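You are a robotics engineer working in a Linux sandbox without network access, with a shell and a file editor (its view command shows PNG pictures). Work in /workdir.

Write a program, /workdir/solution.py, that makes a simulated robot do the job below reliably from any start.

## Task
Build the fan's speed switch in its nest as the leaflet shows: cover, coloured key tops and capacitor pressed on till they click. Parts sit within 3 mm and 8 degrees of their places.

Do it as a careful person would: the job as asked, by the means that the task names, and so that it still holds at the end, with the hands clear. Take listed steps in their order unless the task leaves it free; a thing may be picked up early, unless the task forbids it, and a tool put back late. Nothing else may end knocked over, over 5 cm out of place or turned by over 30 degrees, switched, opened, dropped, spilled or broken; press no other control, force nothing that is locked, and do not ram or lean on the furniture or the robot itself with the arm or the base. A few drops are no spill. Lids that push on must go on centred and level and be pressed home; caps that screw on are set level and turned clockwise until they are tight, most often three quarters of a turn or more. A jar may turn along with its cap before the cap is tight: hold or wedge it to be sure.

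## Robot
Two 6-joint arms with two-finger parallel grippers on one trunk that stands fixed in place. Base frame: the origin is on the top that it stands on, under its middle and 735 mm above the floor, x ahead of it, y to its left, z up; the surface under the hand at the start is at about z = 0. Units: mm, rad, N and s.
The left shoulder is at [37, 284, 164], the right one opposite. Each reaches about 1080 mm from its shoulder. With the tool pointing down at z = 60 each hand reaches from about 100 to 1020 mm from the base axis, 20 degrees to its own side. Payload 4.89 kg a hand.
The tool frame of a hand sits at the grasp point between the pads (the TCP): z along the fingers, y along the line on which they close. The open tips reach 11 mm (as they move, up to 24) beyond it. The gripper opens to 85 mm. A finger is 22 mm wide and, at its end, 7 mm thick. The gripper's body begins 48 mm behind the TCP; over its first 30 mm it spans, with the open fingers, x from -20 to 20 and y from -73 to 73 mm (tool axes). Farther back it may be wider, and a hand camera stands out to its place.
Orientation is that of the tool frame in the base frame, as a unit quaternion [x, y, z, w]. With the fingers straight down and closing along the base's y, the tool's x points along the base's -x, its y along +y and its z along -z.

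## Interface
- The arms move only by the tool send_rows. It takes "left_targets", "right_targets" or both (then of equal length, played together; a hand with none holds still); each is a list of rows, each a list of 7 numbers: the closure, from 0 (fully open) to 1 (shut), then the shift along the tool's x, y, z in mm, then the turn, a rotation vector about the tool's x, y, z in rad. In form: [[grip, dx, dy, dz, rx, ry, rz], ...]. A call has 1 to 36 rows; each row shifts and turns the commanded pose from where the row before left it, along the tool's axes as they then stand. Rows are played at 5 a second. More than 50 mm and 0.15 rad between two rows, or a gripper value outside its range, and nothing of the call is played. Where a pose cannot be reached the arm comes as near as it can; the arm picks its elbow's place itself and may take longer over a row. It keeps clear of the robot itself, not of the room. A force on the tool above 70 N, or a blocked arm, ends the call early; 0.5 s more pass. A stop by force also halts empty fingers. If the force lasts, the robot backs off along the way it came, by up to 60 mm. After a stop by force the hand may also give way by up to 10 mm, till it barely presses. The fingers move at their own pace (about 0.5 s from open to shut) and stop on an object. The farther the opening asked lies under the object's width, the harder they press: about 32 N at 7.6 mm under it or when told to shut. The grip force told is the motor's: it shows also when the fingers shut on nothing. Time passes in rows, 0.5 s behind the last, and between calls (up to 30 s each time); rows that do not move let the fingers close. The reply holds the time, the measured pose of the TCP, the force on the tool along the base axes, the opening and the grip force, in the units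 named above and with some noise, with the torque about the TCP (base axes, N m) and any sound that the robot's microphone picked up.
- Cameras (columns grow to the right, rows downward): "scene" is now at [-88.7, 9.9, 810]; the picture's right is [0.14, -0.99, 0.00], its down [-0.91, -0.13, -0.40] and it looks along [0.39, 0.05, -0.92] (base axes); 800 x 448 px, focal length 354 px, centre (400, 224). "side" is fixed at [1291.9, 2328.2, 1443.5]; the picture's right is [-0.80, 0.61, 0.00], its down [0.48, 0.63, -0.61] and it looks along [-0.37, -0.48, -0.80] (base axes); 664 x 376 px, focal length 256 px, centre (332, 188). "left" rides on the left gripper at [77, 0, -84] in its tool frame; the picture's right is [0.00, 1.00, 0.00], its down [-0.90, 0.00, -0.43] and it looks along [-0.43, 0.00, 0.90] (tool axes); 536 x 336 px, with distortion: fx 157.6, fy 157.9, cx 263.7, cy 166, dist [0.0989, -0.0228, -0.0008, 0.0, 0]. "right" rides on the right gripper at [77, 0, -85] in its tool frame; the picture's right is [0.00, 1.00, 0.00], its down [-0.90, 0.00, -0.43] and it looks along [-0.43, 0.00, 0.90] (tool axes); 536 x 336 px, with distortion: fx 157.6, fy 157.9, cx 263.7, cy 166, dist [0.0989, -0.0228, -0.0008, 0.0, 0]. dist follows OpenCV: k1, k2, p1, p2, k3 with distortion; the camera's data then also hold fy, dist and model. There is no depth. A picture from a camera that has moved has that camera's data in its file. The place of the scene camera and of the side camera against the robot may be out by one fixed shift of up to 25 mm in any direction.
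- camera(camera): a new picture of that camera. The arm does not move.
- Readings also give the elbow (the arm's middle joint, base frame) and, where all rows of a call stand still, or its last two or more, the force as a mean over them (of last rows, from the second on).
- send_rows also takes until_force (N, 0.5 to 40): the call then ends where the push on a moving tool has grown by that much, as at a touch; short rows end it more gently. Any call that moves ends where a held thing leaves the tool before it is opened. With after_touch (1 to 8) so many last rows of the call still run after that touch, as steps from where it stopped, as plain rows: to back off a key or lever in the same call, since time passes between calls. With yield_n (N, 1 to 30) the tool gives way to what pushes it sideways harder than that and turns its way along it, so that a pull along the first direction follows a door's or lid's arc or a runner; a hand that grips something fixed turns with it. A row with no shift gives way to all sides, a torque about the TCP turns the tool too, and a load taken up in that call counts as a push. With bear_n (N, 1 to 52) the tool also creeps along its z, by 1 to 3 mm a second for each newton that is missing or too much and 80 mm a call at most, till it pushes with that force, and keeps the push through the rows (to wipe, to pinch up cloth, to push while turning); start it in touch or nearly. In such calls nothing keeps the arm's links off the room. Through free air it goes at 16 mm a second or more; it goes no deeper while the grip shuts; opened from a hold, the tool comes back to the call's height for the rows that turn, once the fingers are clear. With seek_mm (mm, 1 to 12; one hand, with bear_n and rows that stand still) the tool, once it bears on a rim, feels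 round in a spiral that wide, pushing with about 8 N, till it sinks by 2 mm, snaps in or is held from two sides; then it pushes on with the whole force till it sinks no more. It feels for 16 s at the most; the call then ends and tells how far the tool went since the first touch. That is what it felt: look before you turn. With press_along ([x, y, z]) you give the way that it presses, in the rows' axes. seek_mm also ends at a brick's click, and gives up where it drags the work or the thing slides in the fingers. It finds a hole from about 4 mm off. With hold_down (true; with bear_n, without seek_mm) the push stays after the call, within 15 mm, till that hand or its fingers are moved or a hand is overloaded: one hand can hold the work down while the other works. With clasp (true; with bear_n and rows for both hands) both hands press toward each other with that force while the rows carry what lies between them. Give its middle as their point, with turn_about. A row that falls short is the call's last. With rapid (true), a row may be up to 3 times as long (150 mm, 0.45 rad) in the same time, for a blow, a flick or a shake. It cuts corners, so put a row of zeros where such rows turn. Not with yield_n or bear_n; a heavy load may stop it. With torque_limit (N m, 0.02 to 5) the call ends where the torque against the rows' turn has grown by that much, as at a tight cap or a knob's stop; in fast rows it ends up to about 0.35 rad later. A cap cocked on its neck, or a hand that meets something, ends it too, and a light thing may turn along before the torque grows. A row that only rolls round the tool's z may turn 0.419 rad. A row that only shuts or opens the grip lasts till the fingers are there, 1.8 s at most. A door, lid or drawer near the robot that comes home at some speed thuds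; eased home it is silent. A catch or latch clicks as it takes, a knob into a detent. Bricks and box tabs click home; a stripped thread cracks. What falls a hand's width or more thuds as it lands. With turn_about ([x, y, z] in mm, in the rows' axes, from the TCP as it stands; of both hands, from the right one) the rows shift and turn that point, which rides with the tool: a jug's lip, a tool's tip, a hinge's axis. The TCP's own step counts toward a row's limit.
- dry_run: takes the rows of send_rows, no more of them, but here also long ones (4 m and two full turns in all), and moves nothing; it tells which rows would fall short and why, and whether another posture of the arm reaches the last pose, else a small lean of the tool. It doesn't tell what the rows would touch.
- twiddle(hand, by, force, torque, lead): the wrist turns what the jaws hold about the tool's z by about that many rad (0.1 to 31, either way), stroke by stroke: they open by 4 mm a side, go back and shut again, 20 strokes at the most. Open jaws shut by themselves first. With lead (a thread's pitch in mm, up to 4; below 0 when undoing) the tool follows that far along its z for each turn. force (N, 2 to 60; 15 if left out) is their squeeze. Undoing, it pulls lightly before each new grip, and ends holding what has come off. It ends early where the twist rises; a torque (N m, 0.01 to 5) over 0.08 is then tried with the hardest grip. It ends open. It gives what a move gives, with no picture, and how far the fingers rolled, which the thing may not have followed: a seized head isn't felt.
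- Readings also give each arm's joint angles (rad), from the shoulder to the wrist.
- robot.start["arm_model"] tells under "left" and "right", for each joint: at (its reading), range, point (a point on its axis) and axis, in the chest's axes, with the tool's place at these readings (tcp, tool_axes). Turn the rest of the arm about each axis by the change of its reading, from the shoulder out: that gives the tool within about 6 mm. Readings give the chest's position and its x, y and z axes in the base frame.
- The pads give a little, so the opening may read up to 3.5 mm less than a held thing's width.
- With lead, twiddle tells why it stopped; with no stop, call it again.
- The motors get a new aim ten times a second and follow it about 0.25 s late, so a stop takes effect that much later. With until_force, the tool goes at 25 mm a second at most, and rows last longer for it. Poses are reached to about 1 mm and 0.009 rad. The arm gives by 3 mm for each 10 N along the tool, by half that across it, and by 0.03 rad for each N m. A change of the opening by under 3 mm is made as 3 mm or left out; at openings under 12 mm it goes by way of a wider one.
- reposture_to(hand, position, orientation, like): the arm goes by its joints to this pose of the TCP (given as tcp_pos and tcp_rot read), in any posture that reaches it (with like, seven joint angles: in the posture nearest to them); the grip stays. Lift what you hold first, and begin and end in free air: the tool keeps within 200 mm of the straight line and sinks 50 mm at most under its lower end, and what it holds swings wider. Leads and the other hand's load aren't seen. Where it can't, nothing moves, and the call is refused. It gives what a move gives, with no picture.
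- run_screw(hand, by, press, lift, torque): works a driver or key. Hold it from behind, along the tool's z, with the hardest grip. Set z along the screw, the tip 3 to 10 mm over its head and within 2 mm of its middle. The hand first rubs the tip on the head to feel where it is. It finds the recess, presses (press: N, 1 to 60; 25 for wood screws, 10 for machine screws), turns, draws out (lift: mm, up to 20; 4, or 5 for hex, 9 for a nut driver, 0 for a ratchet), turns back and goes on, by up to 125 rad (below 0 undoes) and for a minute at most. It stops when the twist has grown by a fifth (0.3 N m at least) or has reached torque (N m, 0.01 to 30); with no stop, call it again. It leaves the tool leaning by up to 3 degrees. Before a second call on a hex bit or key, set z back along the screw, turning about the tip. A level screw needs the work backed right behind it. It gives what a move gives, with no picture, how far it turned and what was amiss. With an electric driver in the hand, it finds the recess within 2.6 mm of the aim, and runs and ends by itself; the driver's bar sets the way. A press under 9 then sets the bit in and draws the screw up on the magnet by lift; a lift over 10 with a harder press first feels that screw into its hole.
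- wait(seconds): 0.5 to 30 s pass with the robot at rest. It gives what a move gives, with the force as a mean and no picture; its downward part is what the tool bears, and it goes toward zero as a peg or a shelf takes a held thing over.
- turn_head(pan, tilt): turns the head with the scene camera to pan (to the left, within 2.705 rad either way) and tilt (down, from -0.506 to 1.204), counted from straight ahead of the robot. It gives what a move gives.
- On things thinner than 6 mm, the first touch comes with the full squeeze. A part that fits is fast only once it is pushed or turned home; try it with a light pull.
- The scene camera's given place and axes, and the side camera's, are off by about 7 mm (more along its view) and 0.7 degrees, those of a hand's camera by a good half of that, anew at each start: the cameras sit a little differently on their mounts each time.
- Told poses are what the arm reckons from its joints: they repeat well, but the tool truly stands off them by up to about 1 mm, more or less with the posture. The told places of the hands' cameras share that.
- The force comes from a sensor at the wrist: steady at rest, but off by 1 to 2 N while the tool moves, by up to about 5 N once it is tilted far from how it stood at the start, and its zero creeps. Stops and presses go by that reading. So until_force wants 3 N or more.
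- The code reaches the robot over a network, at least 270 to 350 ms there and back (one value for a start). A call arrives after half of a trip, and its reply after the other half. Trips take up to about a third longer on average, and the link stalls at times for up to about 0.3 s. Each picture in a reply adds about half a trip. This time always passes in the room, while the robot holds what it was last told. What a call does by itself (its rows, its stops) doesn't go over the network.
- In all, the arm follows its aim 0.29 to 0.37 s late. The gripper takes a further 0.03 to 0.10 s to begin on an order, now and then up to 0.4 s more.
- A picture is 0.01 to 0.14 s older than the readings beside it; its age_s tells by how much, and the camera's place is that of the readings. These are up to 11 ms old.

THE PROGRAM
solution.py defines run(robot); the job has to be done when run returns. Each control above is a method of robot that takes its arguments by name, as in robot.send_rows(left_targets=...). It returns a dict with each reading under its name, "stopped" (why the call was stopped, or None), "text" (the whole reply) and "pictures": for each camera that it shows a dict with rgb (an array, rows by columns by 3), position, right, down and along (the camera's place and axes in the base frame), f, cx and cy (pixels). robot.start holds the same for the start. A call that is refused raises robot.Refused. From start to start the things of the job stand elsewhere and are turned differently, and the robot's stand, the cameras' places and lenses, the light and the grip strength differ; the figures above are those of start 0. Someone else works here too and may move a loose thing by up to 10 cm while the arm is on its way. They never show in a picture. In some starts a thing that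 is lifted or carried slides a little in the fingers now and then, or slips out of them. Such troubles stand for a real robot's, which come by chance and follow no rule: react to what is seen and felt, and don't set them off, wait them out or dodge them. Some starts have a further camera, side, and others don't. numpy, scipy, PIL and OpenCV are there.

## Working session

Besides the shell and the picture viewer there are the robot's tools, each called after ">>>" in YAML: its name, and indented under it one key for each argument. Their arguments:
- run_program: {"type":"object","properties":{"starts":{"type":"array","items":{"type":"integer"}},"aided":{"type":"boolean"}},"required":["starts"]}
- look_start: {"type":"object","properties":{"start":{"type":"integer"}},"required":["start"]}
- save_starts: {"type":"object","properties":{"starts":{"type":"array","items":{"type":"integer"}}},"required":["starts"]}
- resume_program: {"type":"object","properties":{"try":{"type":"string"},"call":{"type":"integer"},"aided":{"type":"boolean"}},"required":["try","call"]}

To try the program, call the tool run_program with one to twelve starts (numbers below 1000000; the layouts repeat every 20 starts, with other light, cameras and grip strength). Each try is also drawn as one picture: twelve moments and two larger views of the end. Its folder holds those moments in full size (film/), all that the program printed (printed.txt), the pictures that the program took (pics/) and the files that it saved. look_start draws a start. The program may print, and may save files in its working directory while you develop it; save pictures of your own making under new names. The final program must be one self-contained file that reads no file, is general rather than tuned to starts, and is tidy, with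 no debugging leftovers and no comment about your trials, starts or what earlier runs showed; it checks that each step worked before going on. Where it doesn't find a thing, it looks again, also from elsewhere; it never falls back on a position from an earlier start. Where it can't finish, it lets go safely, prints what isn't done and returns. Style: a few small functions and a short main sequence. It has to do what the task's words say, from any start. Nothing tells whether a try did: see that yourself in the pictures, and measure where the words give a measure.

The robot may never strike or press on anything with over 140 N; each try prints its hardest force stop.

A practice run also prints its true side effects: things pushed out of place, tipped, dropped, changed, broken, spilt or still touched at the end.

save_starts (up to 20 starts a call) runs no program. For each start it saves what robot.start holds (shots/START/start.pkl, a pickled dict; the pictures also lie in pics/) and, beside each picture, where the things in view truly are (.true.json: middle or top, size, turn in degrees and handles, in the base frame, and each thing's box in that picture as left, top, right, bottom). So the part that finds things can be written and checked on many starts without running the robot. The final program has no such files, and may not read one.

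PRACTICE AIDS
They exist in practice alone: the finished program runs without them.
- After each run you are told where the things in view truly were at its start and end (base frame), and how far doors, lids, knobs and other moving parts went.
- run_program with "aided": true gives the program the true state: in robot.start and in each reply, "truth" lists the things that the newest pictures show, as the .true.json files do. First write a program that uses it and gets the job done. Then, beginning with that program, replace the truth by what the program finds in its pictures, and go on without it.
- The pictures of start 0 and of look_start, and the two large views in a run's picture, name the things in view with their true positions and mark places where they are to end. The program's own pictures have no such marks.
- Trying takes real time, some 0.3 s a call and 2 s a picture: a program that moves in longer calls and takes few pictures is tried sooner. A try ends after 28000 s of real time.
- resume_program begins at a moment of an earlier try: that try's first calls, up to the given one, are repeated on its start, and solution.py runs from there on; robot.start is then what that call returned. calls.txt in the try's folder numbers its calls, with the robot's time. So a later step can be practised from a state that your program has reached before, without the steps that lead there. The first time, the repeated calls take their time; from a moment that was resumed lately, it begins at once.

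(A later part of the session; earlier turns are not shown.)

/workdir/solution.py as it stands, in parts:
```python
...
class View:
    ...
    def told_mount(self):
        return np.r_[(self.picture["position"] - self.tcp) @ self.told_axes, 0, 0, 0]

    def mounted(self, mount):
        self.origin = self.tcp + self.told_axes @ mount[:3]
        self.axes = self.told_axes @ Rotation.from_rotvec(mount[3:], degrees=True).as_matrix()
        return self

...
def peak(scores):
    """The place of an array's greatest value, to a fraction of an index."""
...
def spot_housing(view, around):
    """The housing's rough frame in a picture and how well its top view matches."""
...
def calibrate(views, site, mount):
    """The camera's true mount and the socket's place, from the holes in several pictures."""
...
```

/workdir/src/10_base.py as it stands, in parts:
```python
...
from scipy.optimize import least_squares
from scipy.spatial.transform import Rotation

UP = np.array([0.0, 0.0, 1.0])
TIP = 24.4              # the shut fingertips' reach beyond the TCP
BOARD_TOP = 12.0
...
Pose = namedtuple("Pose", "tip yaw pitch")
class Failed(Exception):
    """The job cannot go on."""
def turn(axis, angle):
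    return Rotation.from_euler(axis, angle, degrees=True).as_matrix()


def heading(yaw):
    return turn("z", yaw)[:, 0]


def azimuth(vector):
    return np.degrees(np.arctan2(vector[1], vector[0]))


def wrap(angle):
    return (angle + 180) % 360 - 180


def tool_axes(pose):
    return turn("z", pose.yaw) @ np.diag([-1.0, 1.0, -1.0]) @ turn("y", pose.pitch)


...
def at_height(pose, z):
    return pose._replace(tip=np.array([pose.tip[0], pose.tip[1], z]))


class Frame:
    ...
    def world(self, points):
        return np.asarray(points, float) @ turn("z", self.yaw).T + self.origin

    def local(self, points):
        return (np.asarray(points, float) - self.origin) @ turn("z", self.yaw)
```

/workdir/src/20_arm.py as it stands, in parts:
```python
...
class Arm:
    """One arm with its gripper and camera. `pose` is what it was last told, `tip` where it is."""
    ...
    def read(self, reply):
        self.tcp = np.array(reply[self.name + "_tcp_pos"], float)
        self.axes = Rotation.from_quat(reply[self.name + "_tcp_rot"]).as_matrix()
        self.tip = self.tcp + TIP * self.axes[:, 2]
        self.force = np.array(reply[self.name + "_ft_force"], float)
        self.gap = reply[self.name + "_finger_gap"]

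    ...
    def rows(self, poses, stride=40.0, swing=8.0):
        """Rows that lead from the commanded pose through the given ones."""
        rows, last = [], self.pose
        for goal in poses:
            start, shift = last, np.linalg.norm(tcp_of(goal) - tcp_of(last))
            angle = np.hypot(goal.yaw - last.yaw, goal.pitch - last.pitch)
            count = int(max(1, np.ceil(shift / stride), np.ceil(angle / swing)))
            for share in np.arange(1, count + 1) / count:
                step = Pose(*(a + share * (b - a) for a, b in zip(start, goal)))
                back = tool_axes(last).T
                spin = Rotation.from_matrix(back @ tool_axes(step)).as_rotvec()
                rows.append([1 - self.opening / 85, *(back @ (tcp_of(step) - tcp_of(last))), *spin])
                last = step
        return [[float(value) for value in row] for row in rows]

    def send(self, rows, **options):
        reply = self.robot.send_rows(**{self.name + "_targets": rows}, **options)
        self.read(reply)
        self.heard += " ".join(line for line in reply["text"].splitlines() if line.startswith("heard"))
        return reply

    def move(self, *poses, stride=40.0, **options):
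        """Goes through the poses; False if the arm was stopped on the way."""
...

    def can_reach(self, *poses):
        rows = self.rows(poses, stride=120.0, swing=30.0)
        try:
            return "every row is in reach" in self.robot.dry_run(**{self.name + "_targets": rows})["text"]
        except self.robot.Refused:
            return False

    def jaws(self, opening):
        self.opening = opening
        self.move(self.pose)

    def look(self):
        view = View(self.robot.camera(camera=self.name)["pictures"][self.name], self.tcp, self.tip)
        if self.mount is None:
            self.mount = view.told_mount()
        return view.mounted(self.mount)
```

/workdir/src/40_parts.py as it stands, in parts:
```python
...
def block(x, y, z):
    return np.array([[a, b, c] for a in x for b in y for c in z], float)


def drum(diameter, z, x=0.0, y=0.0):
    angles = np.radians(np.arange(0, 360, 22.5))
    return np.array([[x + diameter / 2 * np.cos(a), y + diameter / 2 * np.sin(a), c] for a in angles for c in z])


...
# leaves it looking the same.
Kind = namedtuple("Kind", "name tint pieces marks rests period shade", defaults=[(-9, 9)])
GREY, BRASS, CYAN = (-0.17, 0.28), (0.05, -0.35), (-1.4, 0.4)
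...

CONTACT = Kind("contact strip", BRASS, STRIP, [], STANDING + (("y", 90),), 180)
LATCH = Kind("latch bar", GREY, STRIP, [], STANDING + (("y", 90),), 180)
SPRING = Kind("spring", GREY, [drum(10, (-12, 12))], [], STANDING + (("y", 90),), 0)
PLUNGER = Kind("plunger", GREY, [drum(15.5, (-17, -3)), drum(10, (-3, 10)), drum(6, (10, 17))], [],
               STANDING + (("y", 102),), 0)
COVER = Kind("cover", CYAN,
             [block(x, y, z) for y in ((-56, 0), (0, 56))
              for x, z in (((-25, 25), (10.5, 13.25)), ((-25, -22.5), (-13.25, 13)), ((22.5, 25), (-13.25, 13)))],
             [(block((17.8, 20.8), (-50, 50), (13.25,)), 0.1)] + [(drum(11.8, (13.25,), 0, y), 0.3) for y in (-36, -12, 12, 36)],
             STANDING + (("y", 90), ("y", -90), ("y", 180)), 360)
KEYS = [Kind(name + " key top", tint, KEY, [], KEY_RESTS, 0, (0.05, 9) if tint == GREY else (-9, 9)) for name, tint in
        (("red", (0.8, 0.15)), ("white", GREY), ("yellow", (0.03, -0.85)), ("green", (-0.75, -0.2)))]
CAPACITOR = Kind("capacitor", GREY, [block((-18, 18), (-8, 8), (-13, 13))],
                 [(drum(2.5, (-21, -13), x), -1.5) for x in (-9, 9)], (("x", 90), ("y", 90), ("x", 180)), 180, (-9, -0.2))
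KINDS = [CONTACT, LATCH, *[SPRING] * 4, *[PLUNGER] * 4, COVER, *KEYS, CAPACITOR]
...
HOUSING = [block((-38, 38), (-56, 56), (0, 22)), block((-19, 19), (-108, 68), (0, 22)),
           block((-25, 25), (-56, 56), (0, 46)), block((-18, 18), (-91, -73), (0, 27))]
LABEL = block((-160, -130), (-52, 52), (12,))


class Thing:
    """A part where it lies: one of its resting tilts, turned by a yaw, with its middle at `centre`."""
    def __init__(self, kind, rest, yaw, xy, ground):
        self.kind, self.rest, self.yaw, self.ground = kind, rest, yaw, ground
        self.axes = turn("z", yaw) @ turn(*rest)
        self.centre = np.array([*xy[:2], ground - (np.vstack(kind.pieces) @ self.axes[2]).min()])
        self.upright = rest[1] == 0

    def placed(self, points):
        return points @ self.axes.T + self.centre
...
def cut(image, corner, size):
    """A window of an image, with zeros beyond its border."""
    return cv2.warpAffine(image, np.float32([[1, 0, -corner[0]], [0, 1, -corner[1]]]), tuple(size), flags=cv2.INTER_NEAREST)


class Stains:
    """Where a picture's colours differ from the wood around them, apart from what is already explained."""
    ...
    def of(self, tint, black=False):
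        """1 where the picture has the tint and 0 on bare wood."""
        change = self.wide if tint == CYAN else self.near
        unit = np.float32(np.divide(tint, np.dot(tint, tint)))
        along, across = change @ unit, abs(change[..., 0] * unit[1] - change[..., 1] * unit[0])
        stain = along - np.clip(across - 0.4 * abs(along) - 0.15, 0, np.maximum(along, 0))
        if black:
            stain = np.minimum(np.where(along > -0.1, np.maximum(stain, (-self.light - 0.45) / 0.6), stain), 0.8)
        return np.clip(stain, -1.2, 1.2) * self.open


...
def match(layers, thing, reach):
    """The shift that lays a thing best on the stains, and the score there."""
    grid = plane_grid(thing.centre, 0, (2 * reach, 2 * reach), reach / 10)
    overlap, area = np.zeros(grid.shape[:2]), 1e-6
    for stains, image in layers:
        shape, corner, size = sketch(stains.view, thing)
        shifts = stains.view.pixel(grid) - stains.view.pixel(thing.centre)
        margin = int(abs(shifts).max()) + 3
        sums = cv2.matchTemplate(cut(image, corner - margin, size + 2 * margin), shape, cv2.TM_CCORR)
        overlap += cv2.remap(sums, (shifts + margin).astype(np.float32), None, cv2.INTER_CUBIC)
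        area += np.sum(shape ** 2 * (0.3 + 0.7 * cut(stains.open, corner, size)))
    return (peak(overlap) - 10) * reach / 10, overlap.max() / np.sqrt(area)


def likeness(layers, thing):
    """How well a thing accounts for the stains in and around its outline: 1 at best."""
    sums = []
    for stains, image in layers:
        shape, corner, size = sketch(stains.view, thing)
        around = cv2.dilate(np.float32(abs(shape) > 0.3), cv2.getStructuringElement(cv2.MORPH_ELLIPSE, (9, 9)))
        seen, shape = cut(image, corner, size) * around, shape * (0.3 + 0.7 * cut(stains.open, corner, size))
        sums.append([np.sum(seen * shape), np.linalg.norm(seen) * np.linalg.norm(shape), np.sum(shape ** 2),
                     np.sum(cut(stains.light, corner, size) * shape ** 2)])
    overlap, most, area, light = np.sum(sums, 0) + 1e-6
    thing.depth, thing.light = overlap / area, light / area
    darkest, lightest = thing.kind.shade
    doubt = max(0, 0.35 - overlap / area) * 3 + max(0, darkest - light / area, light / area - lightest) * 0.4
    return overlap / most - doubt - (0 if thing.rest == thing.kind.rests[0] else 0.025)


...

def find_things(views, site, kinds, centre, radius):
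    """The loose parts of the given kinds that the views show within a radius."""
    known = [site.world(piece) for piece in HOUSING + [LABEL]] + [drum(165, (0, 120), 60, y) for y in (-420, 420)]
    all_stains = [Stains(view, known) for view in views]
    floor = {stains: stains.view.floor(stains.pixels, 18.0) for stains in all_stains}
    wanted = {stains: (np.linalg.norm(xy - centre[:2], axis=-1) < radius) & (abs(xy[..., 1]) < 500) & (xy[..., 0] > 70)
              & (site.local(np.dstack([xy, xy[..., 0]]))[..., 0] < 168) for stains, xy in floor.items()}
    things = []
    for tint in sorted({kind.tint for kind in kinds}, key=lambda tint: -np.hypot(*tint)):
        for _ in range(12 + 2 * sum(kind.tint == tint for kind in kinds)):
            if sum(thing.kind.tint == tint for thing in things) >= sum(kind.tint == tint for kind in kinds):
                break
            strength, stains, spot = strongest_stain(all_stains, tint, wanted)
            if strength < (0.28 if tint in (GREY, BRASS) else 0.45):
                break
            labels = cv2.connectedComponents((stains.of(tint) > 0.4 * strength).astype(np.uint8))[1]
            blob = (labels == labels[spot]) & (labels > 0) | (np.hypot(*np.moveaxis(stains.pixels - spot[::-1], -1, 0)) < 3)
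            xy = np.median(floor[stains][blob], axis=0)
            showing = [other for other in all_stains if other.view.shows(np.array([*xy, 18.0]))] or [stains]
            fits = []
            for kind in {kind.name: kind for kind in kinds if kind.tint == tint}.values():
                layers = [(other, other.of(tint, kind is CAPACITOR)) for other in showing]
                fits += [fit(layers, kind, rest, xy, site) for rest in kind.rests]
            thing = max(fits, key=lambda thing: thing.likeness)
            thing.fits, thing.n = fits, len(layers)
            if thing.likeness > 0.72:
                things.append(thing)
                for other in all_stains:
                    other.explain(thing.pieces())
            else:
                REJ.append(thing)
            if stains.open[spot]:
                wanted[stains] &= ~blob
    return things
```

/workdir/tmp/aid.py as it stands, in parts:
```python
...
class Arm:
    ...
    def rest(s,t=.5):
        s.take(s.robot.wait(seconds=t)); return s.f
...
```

View /workdir/tmp/a.png

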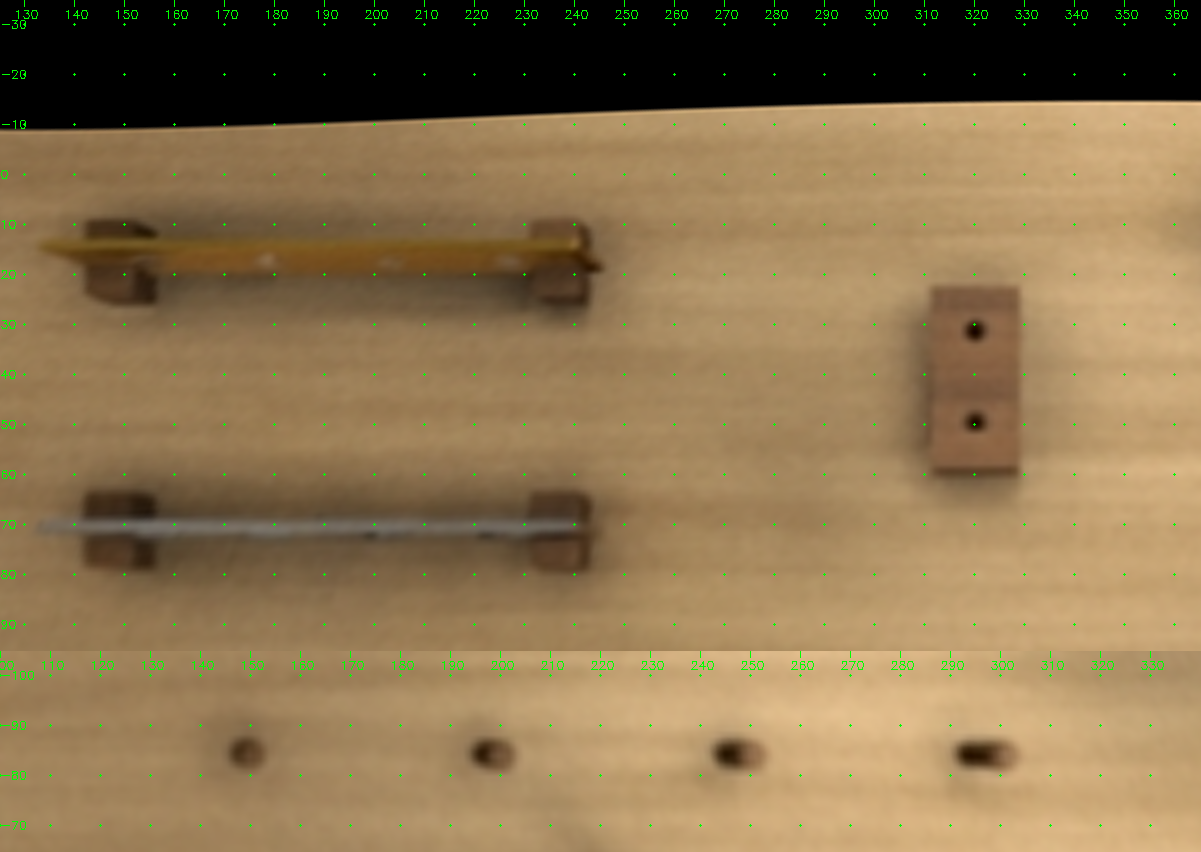

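```bash
cd /workdir; python3 - <<'EOF'
s=open('/workdir/src/40_parts.py').read()
s=s.replace("stain = np.minimum(np.where(along > -0.1, np.maximum(stain, (-self.light - 0.45) / 0.6), stain), 0.8)",
"dark = (-self.light - 0.45) / 0.6\n            stain = np.minimum(np.where(dark > 0.3, np.maximum(stain, dark), stain), 0.8)")
s=s.replace('''            if sum(thing.kind.tint == tint for thing in things) >= sum(kind.tint == tint for kind in kinds):
''','''            if tint != GREY and any(thing.kind.tint == tint for thing in things):
''')
s=s.replace('''        sums = cv2.matchTemplate(cut(image, corner - margin, size + 2 * margin), shape, cv2.TM_CCORR)
        overlap += cv2.remap(sums, (shifts + margin).astype(np.float32), None, cv2.INTER_CUBIC)
        area += np.sum(shape ** 2 * (0.3 + 0.7 * cut(stains.open, corner, size)))
    return (peak(overlap) - 10) * reach / 10, overlap.max() / np.sqrt(area)
''','''        for total, source, pattern in ((overlap, image, shape), (area, stains.open + 0.1, shape ** 2)):
            sums = cv2.matchTemplate(cut(source, corner - margin, size + 2 * margin), pattern, cv2.TM_CCORR)
            total += cv2.remap(sums, (shifts + margin).astype(np.float32), None, cv2.INTER_CUBIC)
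    scores = overlap / np.sqrt(abs(area) + 1)
    return (peak(scores) - 10) * reach / 10, scores.max()
''').replace("overlap, area = np.zeros(grid.shape[:2]), 1e-6","overlap, area = np.zeros((2, *grid.shape[:2]))")
s=s.replace('''LABEL = block((-160, -130), (-52, 52), (12,))
''','''HOLDERS = {CONTACT.name: (15, 190), LATCH.name: (70, 190)}
FIXTURES = ([block((x - 8, x + 8), (y + end - 6, y + end + 6), (0, 23)) for x, y in HOLDERS.values() for end in (-43.5, 43.5)]
            + [drum(7, (0, 22), -85, y) for y in (150, 200, 250, 300)] + [block((22, 58), (311, 329), (0, 23))])
BOARD = block((-160, 160), (-420, 420), (0, BOARD_TOP))
LABEL = block((-160, -130), (-55, 55), (BOARD_TOP,))
LEAFLET = np.vstack([block((172,), (-240, 240), (0, 10)), block((350, 380), (-240, 240), (270,))])
''')
s=s.replace('''Kind = namedtuple("Kind", "name tint pieces marks rests period shade", defaults=[(-9, 9)])''','''Kind = namedtuple("Kind", "name tint pieces marks rests period width hold shade", defaults=[(-9, 9)])''')
s=s.replace('STANDING + (("y", 90),), 180)','STANDING + (("y", 90),), 180, 2, 7)').replace('STANDING + (("y", 90),), 0)','STANDING + (("y", 90),), 0, 10, 16)').replace('(("y", 102),), 0)','(("y", 102),), 0, 10, 17)')
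s=s.replace('("y", 180)), 360)','("y", 180)), 360, 50, 12.5)').replace("KEY_RESTS, 0, (0.05","KEY_RESTS, 0, 19, 3, (0.05").replace('180, (-9, -0.2))','180, 36, 12, (-9, -0.2))')
s=s.replace("def find_things(views, site, kinds, centre, radius):","def find_things(views, site, known, kinds, centre, radius):")
s=s.replace("known = [site.world(piece) for piece in HOUSING + [LABEL]] +","known = [site.world(piece) for piece in known + [LABEL]] +")
s=s.replace('''            else:
                REJ.append(thing)
''','''            log("    seed", xy, "n", len(layers), [(t.kind.name[:6], t.rest[1], round(float(t.likeness), 2)) for t in sorted(fits, key=lambda t: -t.likeness)[:3]], thing.centre, round(thing.yaw), "d %.2f L %.2f" % (thing.depth, thing.light), level=2)  #DEV
''').replace("            thing.fits, thing.n = fits, len(layers)\n","").replace("    thing.depth, thing.light = overlap / area, light / area\n","    thing.depth, thing.light = overlap / area, light / area  #DEV\n")
open('/workdir/src/40_parts.py','w').write(s)

s=open('/workdir/src/10_base.py').read()
s=s.replace("from scipy.spatial.transform","from scipy.spatial import ConvexHull\nfrom scipy.spatial.transform")
open('/workdir/src/10_base.py','w').write(s)

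s=open('/workdir/src/20_arm.py').read()
s=s.replace('''    def look(self):
''','''    def shift(self, by, **options):
        return self.move(self.pose._replace(tip=self.pose.tip + by), **options)

    def settle(self, pose):
        """Comes down on a pose from just above it, which leaves the least sideways error, and checks that."""
        for _ in range(3):
            self.move(pose._replace(tip=pose.tip + 3 * UP), pose)
            error = (self.tip - pose.tip) * [1, 1, 0]
            if np.linalg.norm(error) < 0.3:
                break
            self.pose = pose._replace(tip=pose.tip + error)

    def feel(self):
        """The upward force on the tool once it has come to rest."""
        self.move(self.pose, self.pose)
        return self.force[2]

    def lower(self, z, idle, limit=2.0, step=2.0):
        """Goes down to z in short steps; False if it is pushed back by more than the limit before."""
        while self.pose.tip[2] > z + 0.01:
            below = at_height(self.pose, max(z, self.pose.tip[2] - step))
            if not self.move(below, below) or self.force[2] - idle > limit and self.feel() - idle > limit:
                return False
        return True

    def look(self):
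''').replace('''        return view.mounted(self.mount)
''','''        keep(self, view)  #DEV
        return view.mounted(self.mount)
''').replace('''        self.read(reply)
        self.heard''','''        self.read(reply)
        note(self, reply)  #DEV
        self.heard''')
open('/workdir/src/20_arm.py','w').write(s)
EOF
cat > src/50_bench.py <<'EOF'
# ---------------------------------------------------------------- the bench

def solid(points):
    """The faces of the room that a convex piece takes up, down to the table."""
    return ConvexHull(np.vstack([points, points * [1, 1, 0] - 5 * UP])).equations


def hand_points(opening):
    """Points on the hand's outside, in the tool's axes from between the fingertips."""
    finger = [[x, opening / 2 + y * (7 + min(6, -1.2 * z)), z]
              for x in np.linspace(-11, 11, 7) for y in (0, 0.33, 0.67, 1) for z in (0, -2.5, -5, -9, -14, -20, -27, -35)]
    knuckle = [[x, opening / 2 + y, z] for x in (-18, -6, 6, 18) for y in (5, 15, 25, 35) for z in (-45, -58)]
    body = [[x, y, -70] for x in (-21, 0, 21) for y in np.linspace(0, 73, 8)]
    half = np.array(finger + knuckle + body)
    camera = block(np.linspace(50, 100, 5), np.linspace(-26, 26, 5), (-95, -130))
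    return np.vstack([half, half * [1, -1, 1], drum(90, (-105, -135, -170, -210)), camera])


def clearance(points, solids):
    return min((points @ faces[:, :3].T + faces[:, 3]).max(1).min() for faces in solids)


class Bench:
    """The two arms, the housing and what is known of the loose parts."""

    def __init__(self, robot):
        self.arms = [Arm(robot, "left"), Arm(robot, "right")]
        self.active = None
        self.site = None
        self.built = list(HOUSING)      # the switch so far, in the housing's frame
        self.wanted = list(KINDS)
        self.things = []

    def pieces(self, but=None):
        fixed = [self.site.world(piece) for piece in self.built + FIXTURES]
        return fixed + [piece for thing in self.things if thing is not but for piece in thing.pieces()]

    def room_for_hand(self, near, but=None):
        """A function that tells by how much the hand, at a pose and an opening, clears things near a place."""
        pieces = [piece for piece in self.pieces(but) if np.linalg.norm(piece - near, axis=1).min() < 240]
        solids = [solid(piece) for piece in pieces + [self.site.world(LEAFLET)]]
        board = [solid(self.site.world(BOARD))]

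        def room(pose, opening):
            points = pose.tip + hand_points(opening) @ tool_axes(pose).T
            return min(clearance(points, solids), 99 if clearance(points, board) > 0.8 else 0)
        return room

    def way(self, arm, pose, hang=0.0):
        """The poses that lead an arm, with a load that hangs so far below its tips, over everything to a pose."""
        top = max([50.0] + [piece[:, 2].max() for piece in (self.pieces() if self.site else [])])
        z = top + hang + 12 + 11 * np.sin(np.radians(max(abs(pose.pitch), abs(arm.pose.pitch))))
        return at_height(arm.pose, max(z, arm.pose.tip[2])), at_height(pose, max(z, pose.tip[2])), pose

    def use(self, arm):
        """Gets the other arm out of the way."""
        if self.active not in (arm, None):
            self.park(self.active)
        self.active = arm

    def park(self, arm):
        arm.move(*self.way(arm, Pose(np.array([400.0, 400.0 * arm.side, 250.0]), 0, 0)))

    def view_from(self, arm, pose):
        """A picture from a pose, or none if the arm cannot get there."""
        self.use(arm)
        way = self.way(arm, pose)
        if not arm.can_reach(*way):
            log("  no view", arm.name, pose)  #DEV
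            return []
        if arm.opening > 0:
            arm.move(way[0])
            arm.opening = 0
        arm.move(*way)
        return [arm.look()]

    def update(self, views, centre, radius):
        """Replaces what is known of the parts within a radius by what the views show."""
        def inside(thing):
            return np.linalg.norm(thing.centre[:2] - centre[:2]) < radius
        found = find_things(views, self.active.site, self.built, self.wanted, centre, radius + 25)
        self.things = [thing for thing in self.things if not inside(thing)] + list(filter(inside, found))

    def survey(self, shift=0.0):
        views = []
        for arm in sorted(self.arms, key=lambda arm: arm is not self.active):
            for x, y, pitch in ((400, 110, 8), (215, 110, 15), (225, 300, 22), (290, 400, 15), (400, 330, 8)):
                views += self.view_from(arm, camera_at([x + shift, (y - 2 * shift) * arm.side, 235 + shift], 0, pitch))
        self.update(views, self.site.origin, 900)

    def arms_for(self, place):
        """The arms, the one that serves a place better first."""
        return sorted(self.arms, key=lambda arm: -arm.side * place[1] - 60 * (arm is self.active))

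    def inspect(self, place):
        """Takes a close look at a place from two sides."""
        arm = self.arms_for(place)[0]
        distance, yaw = np.linalg.norm((place - arm.base)[:2]), azimuth(place - arm.base)
        pitch = np.interp(distance, (170, 290), (25, 0))
        views = []
        for back, aside in ((5, 45), (45, -45)):
            spot = arm.base + turn("z", yaw) @ [max(distance - back, 150), aside, 175 + pitch]
            views += self.view_from(arm, camera_at(spot, yaw, pitch))
        if views:
            self.update(views, place, 75)

    def locate(self, kind):
        """A part of this kind, as a close look has just shown it."""
        for shift in (0, 25, 50, None):
            for _ in range(4):
                known = [thing for thing in self.things if thing.kind is kind]
                if not known:
                    break
                place = min(known, key=lambda thing: thing.tries * 1000 + np.linalg.norm(thing.centre - self.site.origin)).centre
                self.inspect(place)
                near = [thing for thing in self.things if thing.kind is kind and np.linalg.norm(thing.centre - place) < 30]
                if near:
                    return min(near, key=lambda thing: np.linalg.norm(thing.centre - place))
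            if shift is None:
                raise Failed(f"the {kind.name} is nowhere to be seen")
            self.survey(shift)

    def free_spots(self, radius, but):
        """Places on the board near the housing with so much room round them, the best first."""
        solids = [solid(piece) for piece in self.pieces(but)]
        spots = self.site.world([[x, y, BOARD_TOP] for x in range(-115, 130, 15) for y in range(-300, 301, 20)])
        rooms = np.min([(spots @ faces[:, :3].T + faces[:, 3])[:, abs(faces[:, 2]) < 0.5].max(1) for faces in solids], 0)
        rooms = np.minimum(rooms, 165 - abs(self.site.local(spots)[:, 0]))
        costs = 5 * np.maximum(radius - rooms, 0) + 0.3 * np.linalg.norm(spots - self.site.origin, axis=1)
        costs += np.maximum(300 - np.min([np.linalg.norm(spots - arm.base, axis=1) for arm in self.arms], 0), 0)
        costs += 100 * (clearance_each(spots, self.site.world(LABEL)) < 25)
        return spots[np.argsort(costs)]


def clearance_each(points, piece):
    faces = solid(piece)
    return (points @ faces[:, :3].T + faces[:, 3]).max(1)


def camera_at(place, yaw, pitch):
    """The pose that brings the hand's camera to a place."""
    pose = Pose(np.array(place, float), yaw, pitch)
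    return pose._replace(tip=pose.tip - tool_axes(pose) @ [77, 0, -85 - TIP])


def find_housing(bench, arm):
    """Finds the housing with an arm's camera, and from it how that camera sits on the hand."""
    for x, y in ((300, 0), (260, 120), (340, -120), (400, 200 * arm.side)):
        views = bench.view_from(arm, camera_at([x, y, 300], 0, 8))
        score, site = spot_housing(views[0], np.array([x + 40, y])) if views else (0, None)
        if score < 0.7:
            continue
        for yaw, pitch, ahead, aside, z in ((0, 0, 40, 0, 190), (0, 0, 50, 70, 85), (0, 25, 30, -50, 55), (0, -25, 0, 0, 55),
                                            (-90, 0, 70, 30, 70), (-90, 0, -5, 0, 60), (45, 0, 50, 0, 130),
                                            (90, 0, 0, 0, 50), (90, 0, 82, 0, 62), (90, 0, 120, 0, 130)):
            tip = site.world([0, -82, z]) + turn("z", site.yaw + yaw) @ [ahead, aside, 0]
            views += bench.view_from(arm, Pose(tip, site.yaw + yaw, pitch))
        result = calibrate(views, site, arm.mount)
        if result:
            arm.mount, arm.site = result
            log(arm.name, "site", arm.site.origin, round(arm.site.yaw, 2), "mount", arm.mount - views[0].told_mount())  #DEV
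            return arm.site
    raise Failed("the housing is nowhere to be seen")


EOF
cat > src/60_grasp.py <<'EOF'
# ---------------------------------------------------------------- picking up and putting down

# A way to hold a thing; `tilt` is the change of pitch that then stands it upright.
Grasp = namedtuple("Grasp", "arm pose opening width tilt")


def span(thing, yaw):
    """The thing's width between jaws that close across a yaw."""
    return np.ptp(np.vstack(thing.pieces()) @ heading(yaw + 90))


def corner_at(point, yaw, pitch):
    """The pose whose pads have their lowest corner at a point."""
    pose = Pose(point, yaw, pitch)
    return pose._replace(tip=point + 11 * tool_axes(pose)[:, 0])


def fitting_grasps(thing):
    """Straight from above on a standing part, each as its cost, pose, width and tilt."""
    kind = thing.kind
    if thing.upright:
        tip = np.array([*thing.centre[:2], thing.ground + kind.hold])
        for yaw in (thing.yaw + 90, thing.yaw - 90) if kind.period else range(-180, 180, 15):
            yield (20 * (yaw < thing.yaw) if kind.period else abs(abs(yaw) - 90) / 10), Pose(tip, yaw, 0), kind.width, 0


def righting_grasps(thing):
    """Aslant on a lying part, with its foot sticking out ahead of the pads."""
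    up = thing.axes[:, 2]
    if abs(up[2]) < 0.5:
        for way in (1, -1) if thing.kind is SPRING else (1,):
            yaw = azimuth(way * up)
            foot = (np.vstack(thing.pieces()) @ heading(yaw)).min()
            tilt = min(thing.rest[1], 97)
            for pitch in (tilt - 30, tilt - 38):
                back = foot + 3 + 22 * np.cos(np.radians(pitch)) - thing.centre @ heading(yaw)
                corner = np.array([*thing.centre[:2], thing.ground + 1.5]) + back * heading(yaw)
                yield tilt - 30 - pitch, corner_at(corner, yaw, pitch), span(thing, yaw), -tilt


def shifting_grasps(thing):
    """Any hold that will do to carry a part elsewhere."""
    yaws = thing.yaw + np.arange(0, 360, 15)
    narrowest = min(span(thing, yaw) for yaw in yaws)
    middle = thing.centre[2] - thing.ground
    for yaw in yaws:
        for pitch in (0, 15, 30, 45, 60):
            slope = np.tan(np.radians(pitch))
            for lift, along in ((1.5, 0), (1.5, -5), (1.5, 5), (max(middle - 6, 1.5), 0), (max(middle - 2, 1.5), -5), (max(middle - 6, 1.5), 5)):
                rise = min(middle + 3 * (lift > 1.5), lift + 8) - lift
                back = (min(rise / max(slope, 1e-3), 22 * np.cos(np.radians(pitch))) - rise * slope) / 2 + along
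                corner = np.array([*thing.centre[:2], thing.ground + lift]) + back * heading(yaw)
                cost = pitch / 5 + abs(along) + lift / 3 + span(thing, yaw) - narrowest
                yield cost, corner_at(corner, yaw, pitch), span(thing, yaw), 0


def choose(bench, thing, options):
    """The best of the grasps that leaves the hand room and is in an arm's reach, if any."""
    room, choices = bench.room_for_hand(thing.centre, thing), []
    for cost, pose, width, tilt in options:
        for spare in (14, 8):
            opening = span(thing, pose.yaw) + spare
            free = room(pose, opening) if opening < 80 else 0
            if free > 2.5:
                choices.append((cost + 14 - spare + 2 * max(8 - free, 0), pose, opening, width, tilt))
    choices.sort(key=lambda choice: choice[0])
    for arm in bench.arms_for(thing.centre)[:1]:
        likely = [(arm.facing(pose), *rest) for _, pose, *rest in choices if arm.may_reach(pose)]
        for grasp in (Grasp(arm, *choice) for choice in likely[:40]):
            bench.use(arm)
            if arm.can_reach(*bench.way(arm, grasp.pose)):
                return grasp
    return None


def reach_down(bench, grasp):
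    """Brings the open jaws round a part; False if they meet something."""
    arm = grasp.arm
    lift, over, pose = bench.way(arm, grasp.pose)
    arm.move(lift)
    arm.opening = grasp.opening
    return arm.move(over, at_height(pose, pose.tip[2] + 36)) and arm.move(pose, stride=6, until_force=6)


def let_go(arm, spare=7):
    """Opens the jaws a little and draws them straight up."""
    arm.jaws(arm.gap + spare)
    arm.shift(20 * UP, stride=8)


def take(bench, thing, grasp, slack=2.5):
    """Grips a part; False, with the jaws clear again, if it is not as wide as it looked."""
    arm = grasp.arm
    if reach_down(bench, grasp):
        arm.jaws(0)
        log("  gripped", arm.name, grasp.pose, "gap", arm.gap, "want", round(grasp.width, 1), "F", arm.force)  #DEV
        if arm.gap > 1 and abs(arm.gap - grasp.width) < slack:
            bench.things.remove(thing)
            return True
    arm.jaws(max(grasp.opening, arm.gap + 5))
    arm.shift(30 * UP, stride=8)
    return False


def centre_across(bench, thing, grasp):
    """Squeezes a round part a quarter turn from the grasp, which sets it on the middle of the pads."""
    arm, room = grasp.arm, bench.room_for_hand(thing.centre, thing)
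    for yaw in sorted((grasp.pose.yaw - 90, grasp.pose.yaw + 90), key=lambda yaw: abs(yaw - arm.pose.yaw)):
        cross = grasp._replace(pose=grasp.pose._replace(yaw=yaw))
        if room(cross.pose, cross.opening) > 2.5 and arm.can_reach(*bench.way(arm, cross.pose)):
            if reach_down(bench, cross):
                arm.jaws(0)
                arm.jaws(cross.opening)
            return True
    return False


def set_aside(bench, thing, grasp):
    """Puts the held part down on a free place of the board, stood up if the grasp allows."""
    arm = grasp.arm
    held = (np.vstack(thing.pieces()) - grasp.pose.tip) @ tool_axes(grasp.pose)
    middle = (thing.centre - grasp.pose.tip) @ tool_axes(grasp.pose)
    pitch = grasp.pose.pitch + grasp.tilt
    for spot in bench.free_spots(np.linalg.norm(held - middle, axis=1).max() + 40, thing)[:12]:
        room, outward = bench.room_for_hand(spot, thing), azimuth(spot - arm.base)
        handy = outward + (0 if thing.upright or grasp.tilt else grasp.pose.yaw - azimuth(thing.axes[:, 2]))
        if thing.kind is COVER:
            handy = bench.site.yaw + grasp.pose.yaw - thing.yaw
        for yaw in handy + np.array([0, 30, -30, 60, -60, 90, -90, 120, -120]):
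            axes = tool_axes(Pose(spot, yaw, pitch))
            hang = -(held @ axes[2]).min()
            pose = arm.facing(Pose(spot - (axes @ middle) * [1, 1, 0] + hang * UP, yaw, pitch))
            way = bench.way(arm, at_height(pose, pose.tip[2] + 12), hang)
            if room(pose, grasp.opening) > 5 and arm.can_reach(*way, pose):
                arm.move(*way)
                arm.lower(pose.tip[2] - 3, arm.feel(), 1.5)
                log("  set aside", pose, "at", arm.tip - pose.tip, "gap", arm.gap)  #DEV
                arm.move(arm.pose._replace(tip=arm.tip))
                let_go(arm, 10)
                bench.things.append(Thing(thing.kind, thing.rest, thing.yaw, spot, spot[2]))
                return
    raise Failed(f"there is no room to put the {thing.kind.name} down")


EOF
cat > src/70_fit.py <<'EOF'
# ---------------------------------------------------------------- fitting the parts

# Where a part's middle ends in the housing's frame, how far above that it first meets an edge, and the
# push that it may need to click.
Seat = namedtuple("Seat", "kind centre rise push")
PEGS = (36, 12, -12, -36)
STEPS = ([Seat(CONTACT, (-14.3, 0, 24), 29, 0), Seat(LATCH, (14.3, 0, 24), 29, 0)]
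         + [Seat(SPRING, (0, y, 29), 13, 0) for y in PEGS]
         + [Seat(PLUNGER, (0, y, 48), 10, 0) for y in PEGS]
         + [Seat(COVER, (0, 0, 35.25), 24, 40)]
         + [Seat(key, (0, y, 64.5), 7, 16) for key, y in zip(KEYS, PEGS)]
         + [Seat(CAPACITOR, (0, -82, 40), 8, 40)])


def hops(reach, pitch=0.9):
    """Sideways offsets to try, the nearest first; the hold is less sure along y than along x."""
    grid = [np.array([x, y, 0]) * pitch for x in range(-4, 5) for y in range(-6, 7)]
    return sorted((hop for hop in grid if np.hypot(1.3 * hop[0], hop[1]) <= reach), key=lambda hop: np.hypot(1.3 * hop[0], hop[1]))


def feel_in(arm, goal, rise, slack):
    """Lowers the held part to its goal, hopping round each edge that it meets; False if it finds no way."""
    level, middle, offsets = goal.tip[2] + rise + 2.5, goal.tip, hops(2.8)
    arm.settle(at_height(goal, level))
    idle = arm.feel()
    while offsets and arm.gap > 1:
        aim = goal._replace(tip=middle + offsets.pop(0))
        arm.move(at_height(arm.pose, level + 1))
        arm.settle(at_height(aim, level))
        arm.lower(goal.tip[2] + 0.5, idle)
        log("    probe", aim.tip[:2] - goal.tip[:2], "left", arm.tip - goal.tip, "F", arm.force - [0, 0, idle], level=1)  #DEV
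        if arm.tip[2] - goal.tip[2] < slack:
            return arm.gap > 1
        if arm.tip[2] < level - 6:
            middle, offsets = aim.tip, hops(2.0)[1:]
        level = arm.tip[2] + 2.5
    return False


def press(arm, idle, push):
    """Pushes down, a little more at a time, till something clicks or the push is reached."""
    arm.heard = ""
    for _ in range(int(push / 2.5) + 6):
        arm.lower(arm.pose.tip[2] - 1.5, idle, push)
        log("    press", arm.tip, arm.force - [0, 0, idle], arm.heard, level=1)  #DEV
        if "snap" in arm.heard or arm.force[2] - idle > push:
            break
    arm.move(arm.pose._replace(tip=arm.pose.tip + UP * max(arm.force[2] - idle - 2, 0) / 2.6))
    return "snap" in arm.heard


def seen_in_hand(bench, arm, thing, grasp):
    """How far along the pads the held part sits from where it was thought to be."""
    view = arm.look()
    stains = Stains(view, [])
    carried = Thing(thing.kind, thing.rest, thing.yaw + arm.pose.yaw - grasp.pose.yaw, arm.tip, arm.tip[2] - thing.kind.hold)
    for reach in (10, 2):
        carried.centre[:2] += match([(stains, stains.of(thing.kind.tint))], carried, reach)[0]
    offset = (carried.centre - arm.tip) @ tool_axes(arm.pose)
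    log("  in hand", offset, "likeness", likeness([(stains, stains.of(thing.kind.tint))], carried))  #DEV
    return offset[0]


def put_in(bench, seat, thing, grasp):
    """Carries the held part to its seat and fits it there; False if it is still in the hand or lost."""
    arm, kind, site = grasp.arm, seat.kind, grasp.arm.site
    yaw = site.yaw + 90
    if kind.period and thing.upright:
        yaw = site.yaw + 90 * np.sign(wrap(grasp.pose.yaw - thing.yaw))
    elif grasp.tilt:
        yaw = site.yaw - 90
    goal = Pose(site.world(seat.centre), yaw, grasp.pose.pitch + grasp.tilt)
    inside = (thing.centre - grasp.pose.tip) @ tool_axes(grasp.pose)
    if thing.upright:
        inside[:2] = 0
    hang = np.vstack(kind.pieces + [mark for mark, _ in kind.marks])[:, 2].min() + tool_axes(goal)[2] @ inside
    if kind.period and thing.upright:
        spot = bench.free_spots(45, thing)[0] if kind.tint != CYAN else goal.tip
        arm.move(*bench.way(arm, goal._replace(tip=spot + 77 * heading(yaw) * (kind.tint != CYAN)), -hang)[:2])
        inside[0] = seen_in_hand(bench, arm, thing, grasp)
    goal = goal._replace(tip=goal.tip - tool_axes(goal) @ inside)
    arm.move(*bench.way(arm, at_height(goal, goal.tip[2] + seat.rise + 6), -hang))
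    idle = arm.feel()
    if not feel_in(arm, goal, seat.rise, 3.5):
        return False
    clicked = seat.push and press(arm, idle, seat.push / 2 + 4)
    log("  seated", arm.tip - goal.tip, "click", clicked)  #DEV
    let_go(arm, 6)
    if seat.push and not clicked:
        return press_home(bench, arm, seat)
    return True


def press_home(bench, arm, seat):
    """Presses a part that sits loosely in its seat with the fingertips till it clicks."""
    top = np.vstack(seat.kind.pieces)[:, 2].max()
    pose = Pose(arm.site.world(seat.centre) + (top + 8) * UP, arm.site.yaw + 90, 0)
    lift, over, pose = bench.way(arm, pose, 25)
    arm.move(lift)
    arm.opening = 22 if seat.kind is COVER else 0
    arm.move(over, pose)
    idle = arm.feel()
    arm.lower(pose.tip[2] - 10, idle)
    clicked = press(arm, idle, seat.push)
    log("  pressed", arm.tip - pose.tip + 8 * UP, clicked)  #DEV
    arm.shift(20 * UP)
    return clicked


def install(bench, seat):
    """Fetches a part for a seat, by way of a free place if it lies awkwardly, and fits it."""
    kind = seat.kind
    for _ in range(8):
        thing = bench.locate(kind)
        log(kind.name, thing.rest, thing.centre, round(thing.yaw, 1), "l %.2f" % thing.likeness, truth(thing))  #DEV
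        x, y = HOLDERS.get(kind.name, (1e3, 1e3))
        if thing.upright and np.linalg.norm((bench.site.local(thing.centre)[:2] - (x, y)) * (4, 1)) < 20:
            thing.centre[:2], thing.yaw = bench.active.site.world([x, y, 0])[:2], bench.active.site.yaw
        grasp = choose(bench, thing, righting_grasps(thing) if kind is CAPACITOR else fitting_grasps(thing))
        if grasp:
            if not kind.period:
                centre_across(bench, thing, grasp)
            if not take(bench, thing, grasp):
                continue
            if put_in(bench, seat, thing, grasp):
                bench.built += [piece + seat.centre for piece in kind.pieces]
                bench.wanted.remove(kind)
                return
            if grasp.arm.gap > 1:
                set_aside(bench, thing, grasp._replace(tilt=0) if kind is CAPACITOR else grasp)
            continue
        grasp = (kind is not CAPACITOR and choose(bench, thing, righting_grasps(thing))) or choose(bench, thing, shifting_grasps(thing))
        if not grasp:
            raise Failed(f"the {kind.name} is out of reach")
        if take(bench, thing, grasp, 99):
            set_aside(bench, thing, grasp)
    raise Failed(f"the {kind.name} does not go in")


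def run(robot):
    bench = Bench(robot)
    left = list(STEPS)
    try:
        for arm in bench.arms:
            arm.move(at_height(arm.pose, max(arm.pose.tip[2], 310)))
            bench.park(arm)
        for arm in bench.arms[::-1]:
            bench.site = find_housing(bench, arm)
        bench.survey()
        log("survey", [(t.kind.name[:6], t.rest[1], *t.centre[:2].round().astype(int).tolist()) for t in bench.things])  #DEV
        while left:
            install(bench, left[0])
            left.pop(0)
    except Failed as trouble:
        print(f"Stopped, as {trouble}. Not fitted:", ", ".join(seat.kind.name for seat in left))
    finale(bench)  #DEV
    for arm in bench.arms:
        bench.park(arm)
EOF
cat > src/99_dev.py <<'EOF'


import pickle, time, os
np.set_printoptions(suppress=True, precision=1, linewidth=200)
DEV = dict(n=0, calls=0, truth={}, t=0)
_log = open('log.txt', 'w') if not os.path.exists('src') else None
def log(*a, level=0):
    if _log: print('[%d]' % DEV['calls'], *a, file=_log, flush=True)
    elif level <= int(os.environ.get('LV', 0)): print(*a)
def keep(arm, view):
    DEV['n'] += 1
    pickle.dump((arm.name, view.picture, view.tcp, view.tip, arm.mount, arm.site and (arm.site.origin, arm.site.yaw), arm.pose and tuple(arm.pose), DEV['truth']), open('v%03d.pkl' % DEV['n'], 'wb'))
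    log('    view', DEV['n'], level=2)
def note(arm, reply):
    extra = [l for l in reply['text'].split('\n') if not l.startswith(('t:', 'left_', 'right_', 'chest', 'head'))]
    if extra or reply['stopped']: log('    >>', reply['stopped'], [e[:170] for e in extra], 'gap', arm.gap, 'tip', arm.tip)
def truth(thing):
    T = [t for t in (DEV['truth'] or []) if thing.kind.name in t['name']]
    if not T: return ''
    t = min(T, key=lambda t: np.linalg.norm(thing.centre - t['centre']))
    return 'ERR %s tilt %s' % (thing.centre - t['centre'], t['tilt'])
def finale(bench):
    arm = bench.active
    if bench.site:
        bench.view_from(arm, Pose(bench.site.world([-45, -20, 90]), 0, -15))
    for t in DEV['truth'] or []:
        log('  END', t['name'], bench.site.local(t['centre']), t['yaw'], t['tilt'])
class Spy:
    def __init__(s, robot): s.r = robot; s.start = robot.start; s.Refused = robot.Refused
    def __getattr__(s, k):
        def f(**kw):
            DEV['calls'] += 1
            r = getattr(s.r, k)(**kw)
            if k == 'camera': DEV['truth'] = r.get('truth')
            return r
        return f
_run = run
def run(robot):
    t = time.time()
    _run(Spy(robot)); print('real %.0f s' % (time.time() - t))
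EOF
python3 - <<'EOF'
s=open('/workdir/src/20_arm.py').read()
s=s.replace('''    def can_reach(self''','''    def facing(self, pose):
        """The same pose, with its yaw counted so that the wrist turns least from pointing away from the base."""
        outward = azimuth(pose.tip - self.base)
        return pose._replace(yaw=outward + wrap(pose.yaw - outward))

    def may_reach(self, pose):
        wrist = pose.tip - 230 * tool_axes(pose)[:, 2]
        return np.linalg.norm((wrist - self.base)[:2]) > 215

    def can_reach(self''')
open('/workdir/src/20_arm.py','w').write(s)
s=open('/workdir/src/40_parts.py').read()
s=s.replace("        self.upright = rest[1] == 0\n","        self.upright = rest[1] == 0\n        self.tries = 0\n")
open('/workdir/src/40_parts.py','w').write(s)
EOF
cat > build.sh <<'EOF'
#!/bin/sh
# ./build.sh [final]
cd /workdir
if [ "$1" = final ]; then cat src/[1-8]*.py | grep -v '#DEV$' > solution.py; else cat src/[1-9]*.py > solution.py; fi
python3 -c "import solution" && wc -l solution.py
EOF
chmod +x build.sh; ./build.sh
```

```text
1060 solution.py
```

>>> run_program:
  starts: [16]
  aided: true

```text
start 16: the program crashed; ended at 0 s after 1 calls; force stops 0; side effects: none; picture: runs/014_start16/film.png
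truly, at the start (base frame, mm): latch bar middle [430.0, 240.0, 19.0], turned -90.0 degrees; contact strip middle [375.0, 240.0, 19.0], turned -90.0 degrees; key plunger middle [307.0, -119.0, 29.0], turned 167.0 degrees; red key top middle [375.0, -120.0, 19.0], turned 35.0 degrees; white key top middle [460.0, 86.0, 19.0], turned 102.0 degrees; yellow key top middle [356.0, -253.0, 19.0], turned 73.0 degrees; green key top middle [354.0, -305.0, 19.0], turned -150.0 degrees; switch cover middle [455.0, -251.0, 25.0], turned -162.0 degrees; run capacitor middle [321.0, 235.0, 20.0], turned 35.0 degrees; speed switch leaflet middle [636.0, 41.0, 133.0], turned -90.0 degrees; switch housing middle [360.0, 30.0, 29.0], turned -90.0 degrees; speed switch board middle [360.0, 50.0, 11.0], turned -90.0 degrees
truly, at the end (base frame, mm): latch bar middle [430.0, 240.0, 19.0], turned -90.0 degrees; contact strip middle [375.0, 240.0, 19.0], turned -90.0 degrees; key plunger middle [307.0, -119.0, 29.0], turned 167.0 degrees; red key top middle [375.0, -120.0, 19.0], turned 35.0 degrees; white key top middle [460.0, 86.0, 19.0], turned 102.0 degrees; yellow key top middle [356.0, -253.0, 19.0], turned 73.0 degrees; green key top middle [354.0, -305.0, 19.0], turned -150.0 degrees; switch cover middle [455.0, -251.0, 25.0], turned -162.0 degrees; run capacitor middle [321.0, 235.0, 20.0], turned 35.0 degrees; speed switch leaflet middle [636.0, 41.0, 133.0], turned -90.0 degrees; switch housing middle [360.0, 30.0, 29.0], turned -90.0 degrees; speed switch board middle [360.0, 50.0, 11.0], turned -90.0 degrees
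Traceback (most recent call last):
  File "solution.py", line 1060, in run
    _run(Spy(robot)); print('real %.0f s' % (time.time() - t))
    ~~~~^^^^^^^^^^^^
  File "solution.py", line 1007, in run
    arm.move(at_height(arm.pose, max(arm.pose.tip[2], 310)))
    ~~~~~~~~^^^^^^^^^^^^^^^^^^^^^^^^^^^^^^^^^^^^^^^^^^^^^^^^
  File "solution.py", line 120, in move
    if self.send(rows[first:first + 36], **options)["stopped"]:
       ~~~~~~~~~^^^^^^^^^^^^^^^^^^^^^^^^^^^^^^^^^^^
  File "solution.py", line 110, in send
    reply = self.robot.send_rows(**{self.name + "_targets": rows}, **options)
  File "solution.py", line 1053, in f
    r = getattr(s.r, k)(**kw)
Refused: -0.0023529411764706687 is not a number from 0 to 1
```

```bash
cd /workdir; sed -i 's|rows.append(\[1 - self.opening / 85,|rows.append([max(1 - self.opening / 85, 0),|' src/20_arm.py; ./build.sh; wc -l src/*
```

```text
1060 solution.py
   66 src/10_base.py
  117 src/20_arm.py
  146 src/30_view.py
  224 src/40_parts.py
  165 src/50_bench.py
  144 src/60_grasp.py
  158 src/70_fit.py
   40 src/99_dev.py
 1060 total
```

>>> run_program:
  starts: [16]
  aided: true

```text
start 16: the program ran to its end; ended at 3324 s after 2422 calls; force stops 0; side effects: none; picture: runs/015_start16/film.png
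truly, at the start (base frame, mm): latch bar middle [430.0, 240.0, 19.0], turned -90.0 degrees; contact strip middle [375.0, 240.0, 19.0], turned -90.0 degrees; key plunger middle [307.0, -119.0, 29.0], turned 167.0 degrees; red key top middle [375.0, -120.0, 19.0], turned 35.0 degrees; white key top middle [460.0, 86.0, 19.0], turned 102.0 degrees; yellow key top middle [356.0, -253.0, 19.0], turned 73.0 degrees; green key top middle [354.0, -305.0, 19.0], turned -150.0 degrees; switch cover middle [455.0, -251.0, 25.0], turned -162.0 degrees; run capacitor middle [321.0, 235.0, 20.0], turned 35.0 degrees; speed switch leaflet middle [636.0, 41.0, 133.0], turned -90.0 degrees; switch housing middle [360.0, 30.0, 29.0], turned -90.0 degrees; speed switch board middle [360.0, 50.0, 11.0], turned -90.0 degrees
truly, at the end (base frame, mm): key plunger middle [361.0, 62.0, 48.0], turned 142.0 degrees; key plunger middle [360.0, 86.0, 48.0], turned -9.0 degrees; key plunger middle [361.0, 14.0, 48.0], turned -170.0 degrees; red key top middle [360.0, 86.0, 64.0], turned -142.0 degrees; white key top middle [361.0, 62.0, 64.0], turned -79.0 degrees; yellow key top middle [360.0, 38.0, 64.0], turned -105.0 degrees; green key top middle [361.0, 14.0, 64.0], turned 30.0 degrees; switch cover middle [360.0, 50.0, 35.0], turned -90.0 degrees; run capacitor middle [261.0, 56.0, 20.0], turned 91.0 degrees; speed switch board middle [360.0, 50.0, 11.0], turned -90.0 degrees
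Stopped, as the capacitor does not go in. Not fitted: capacitor
real 6910 s
```

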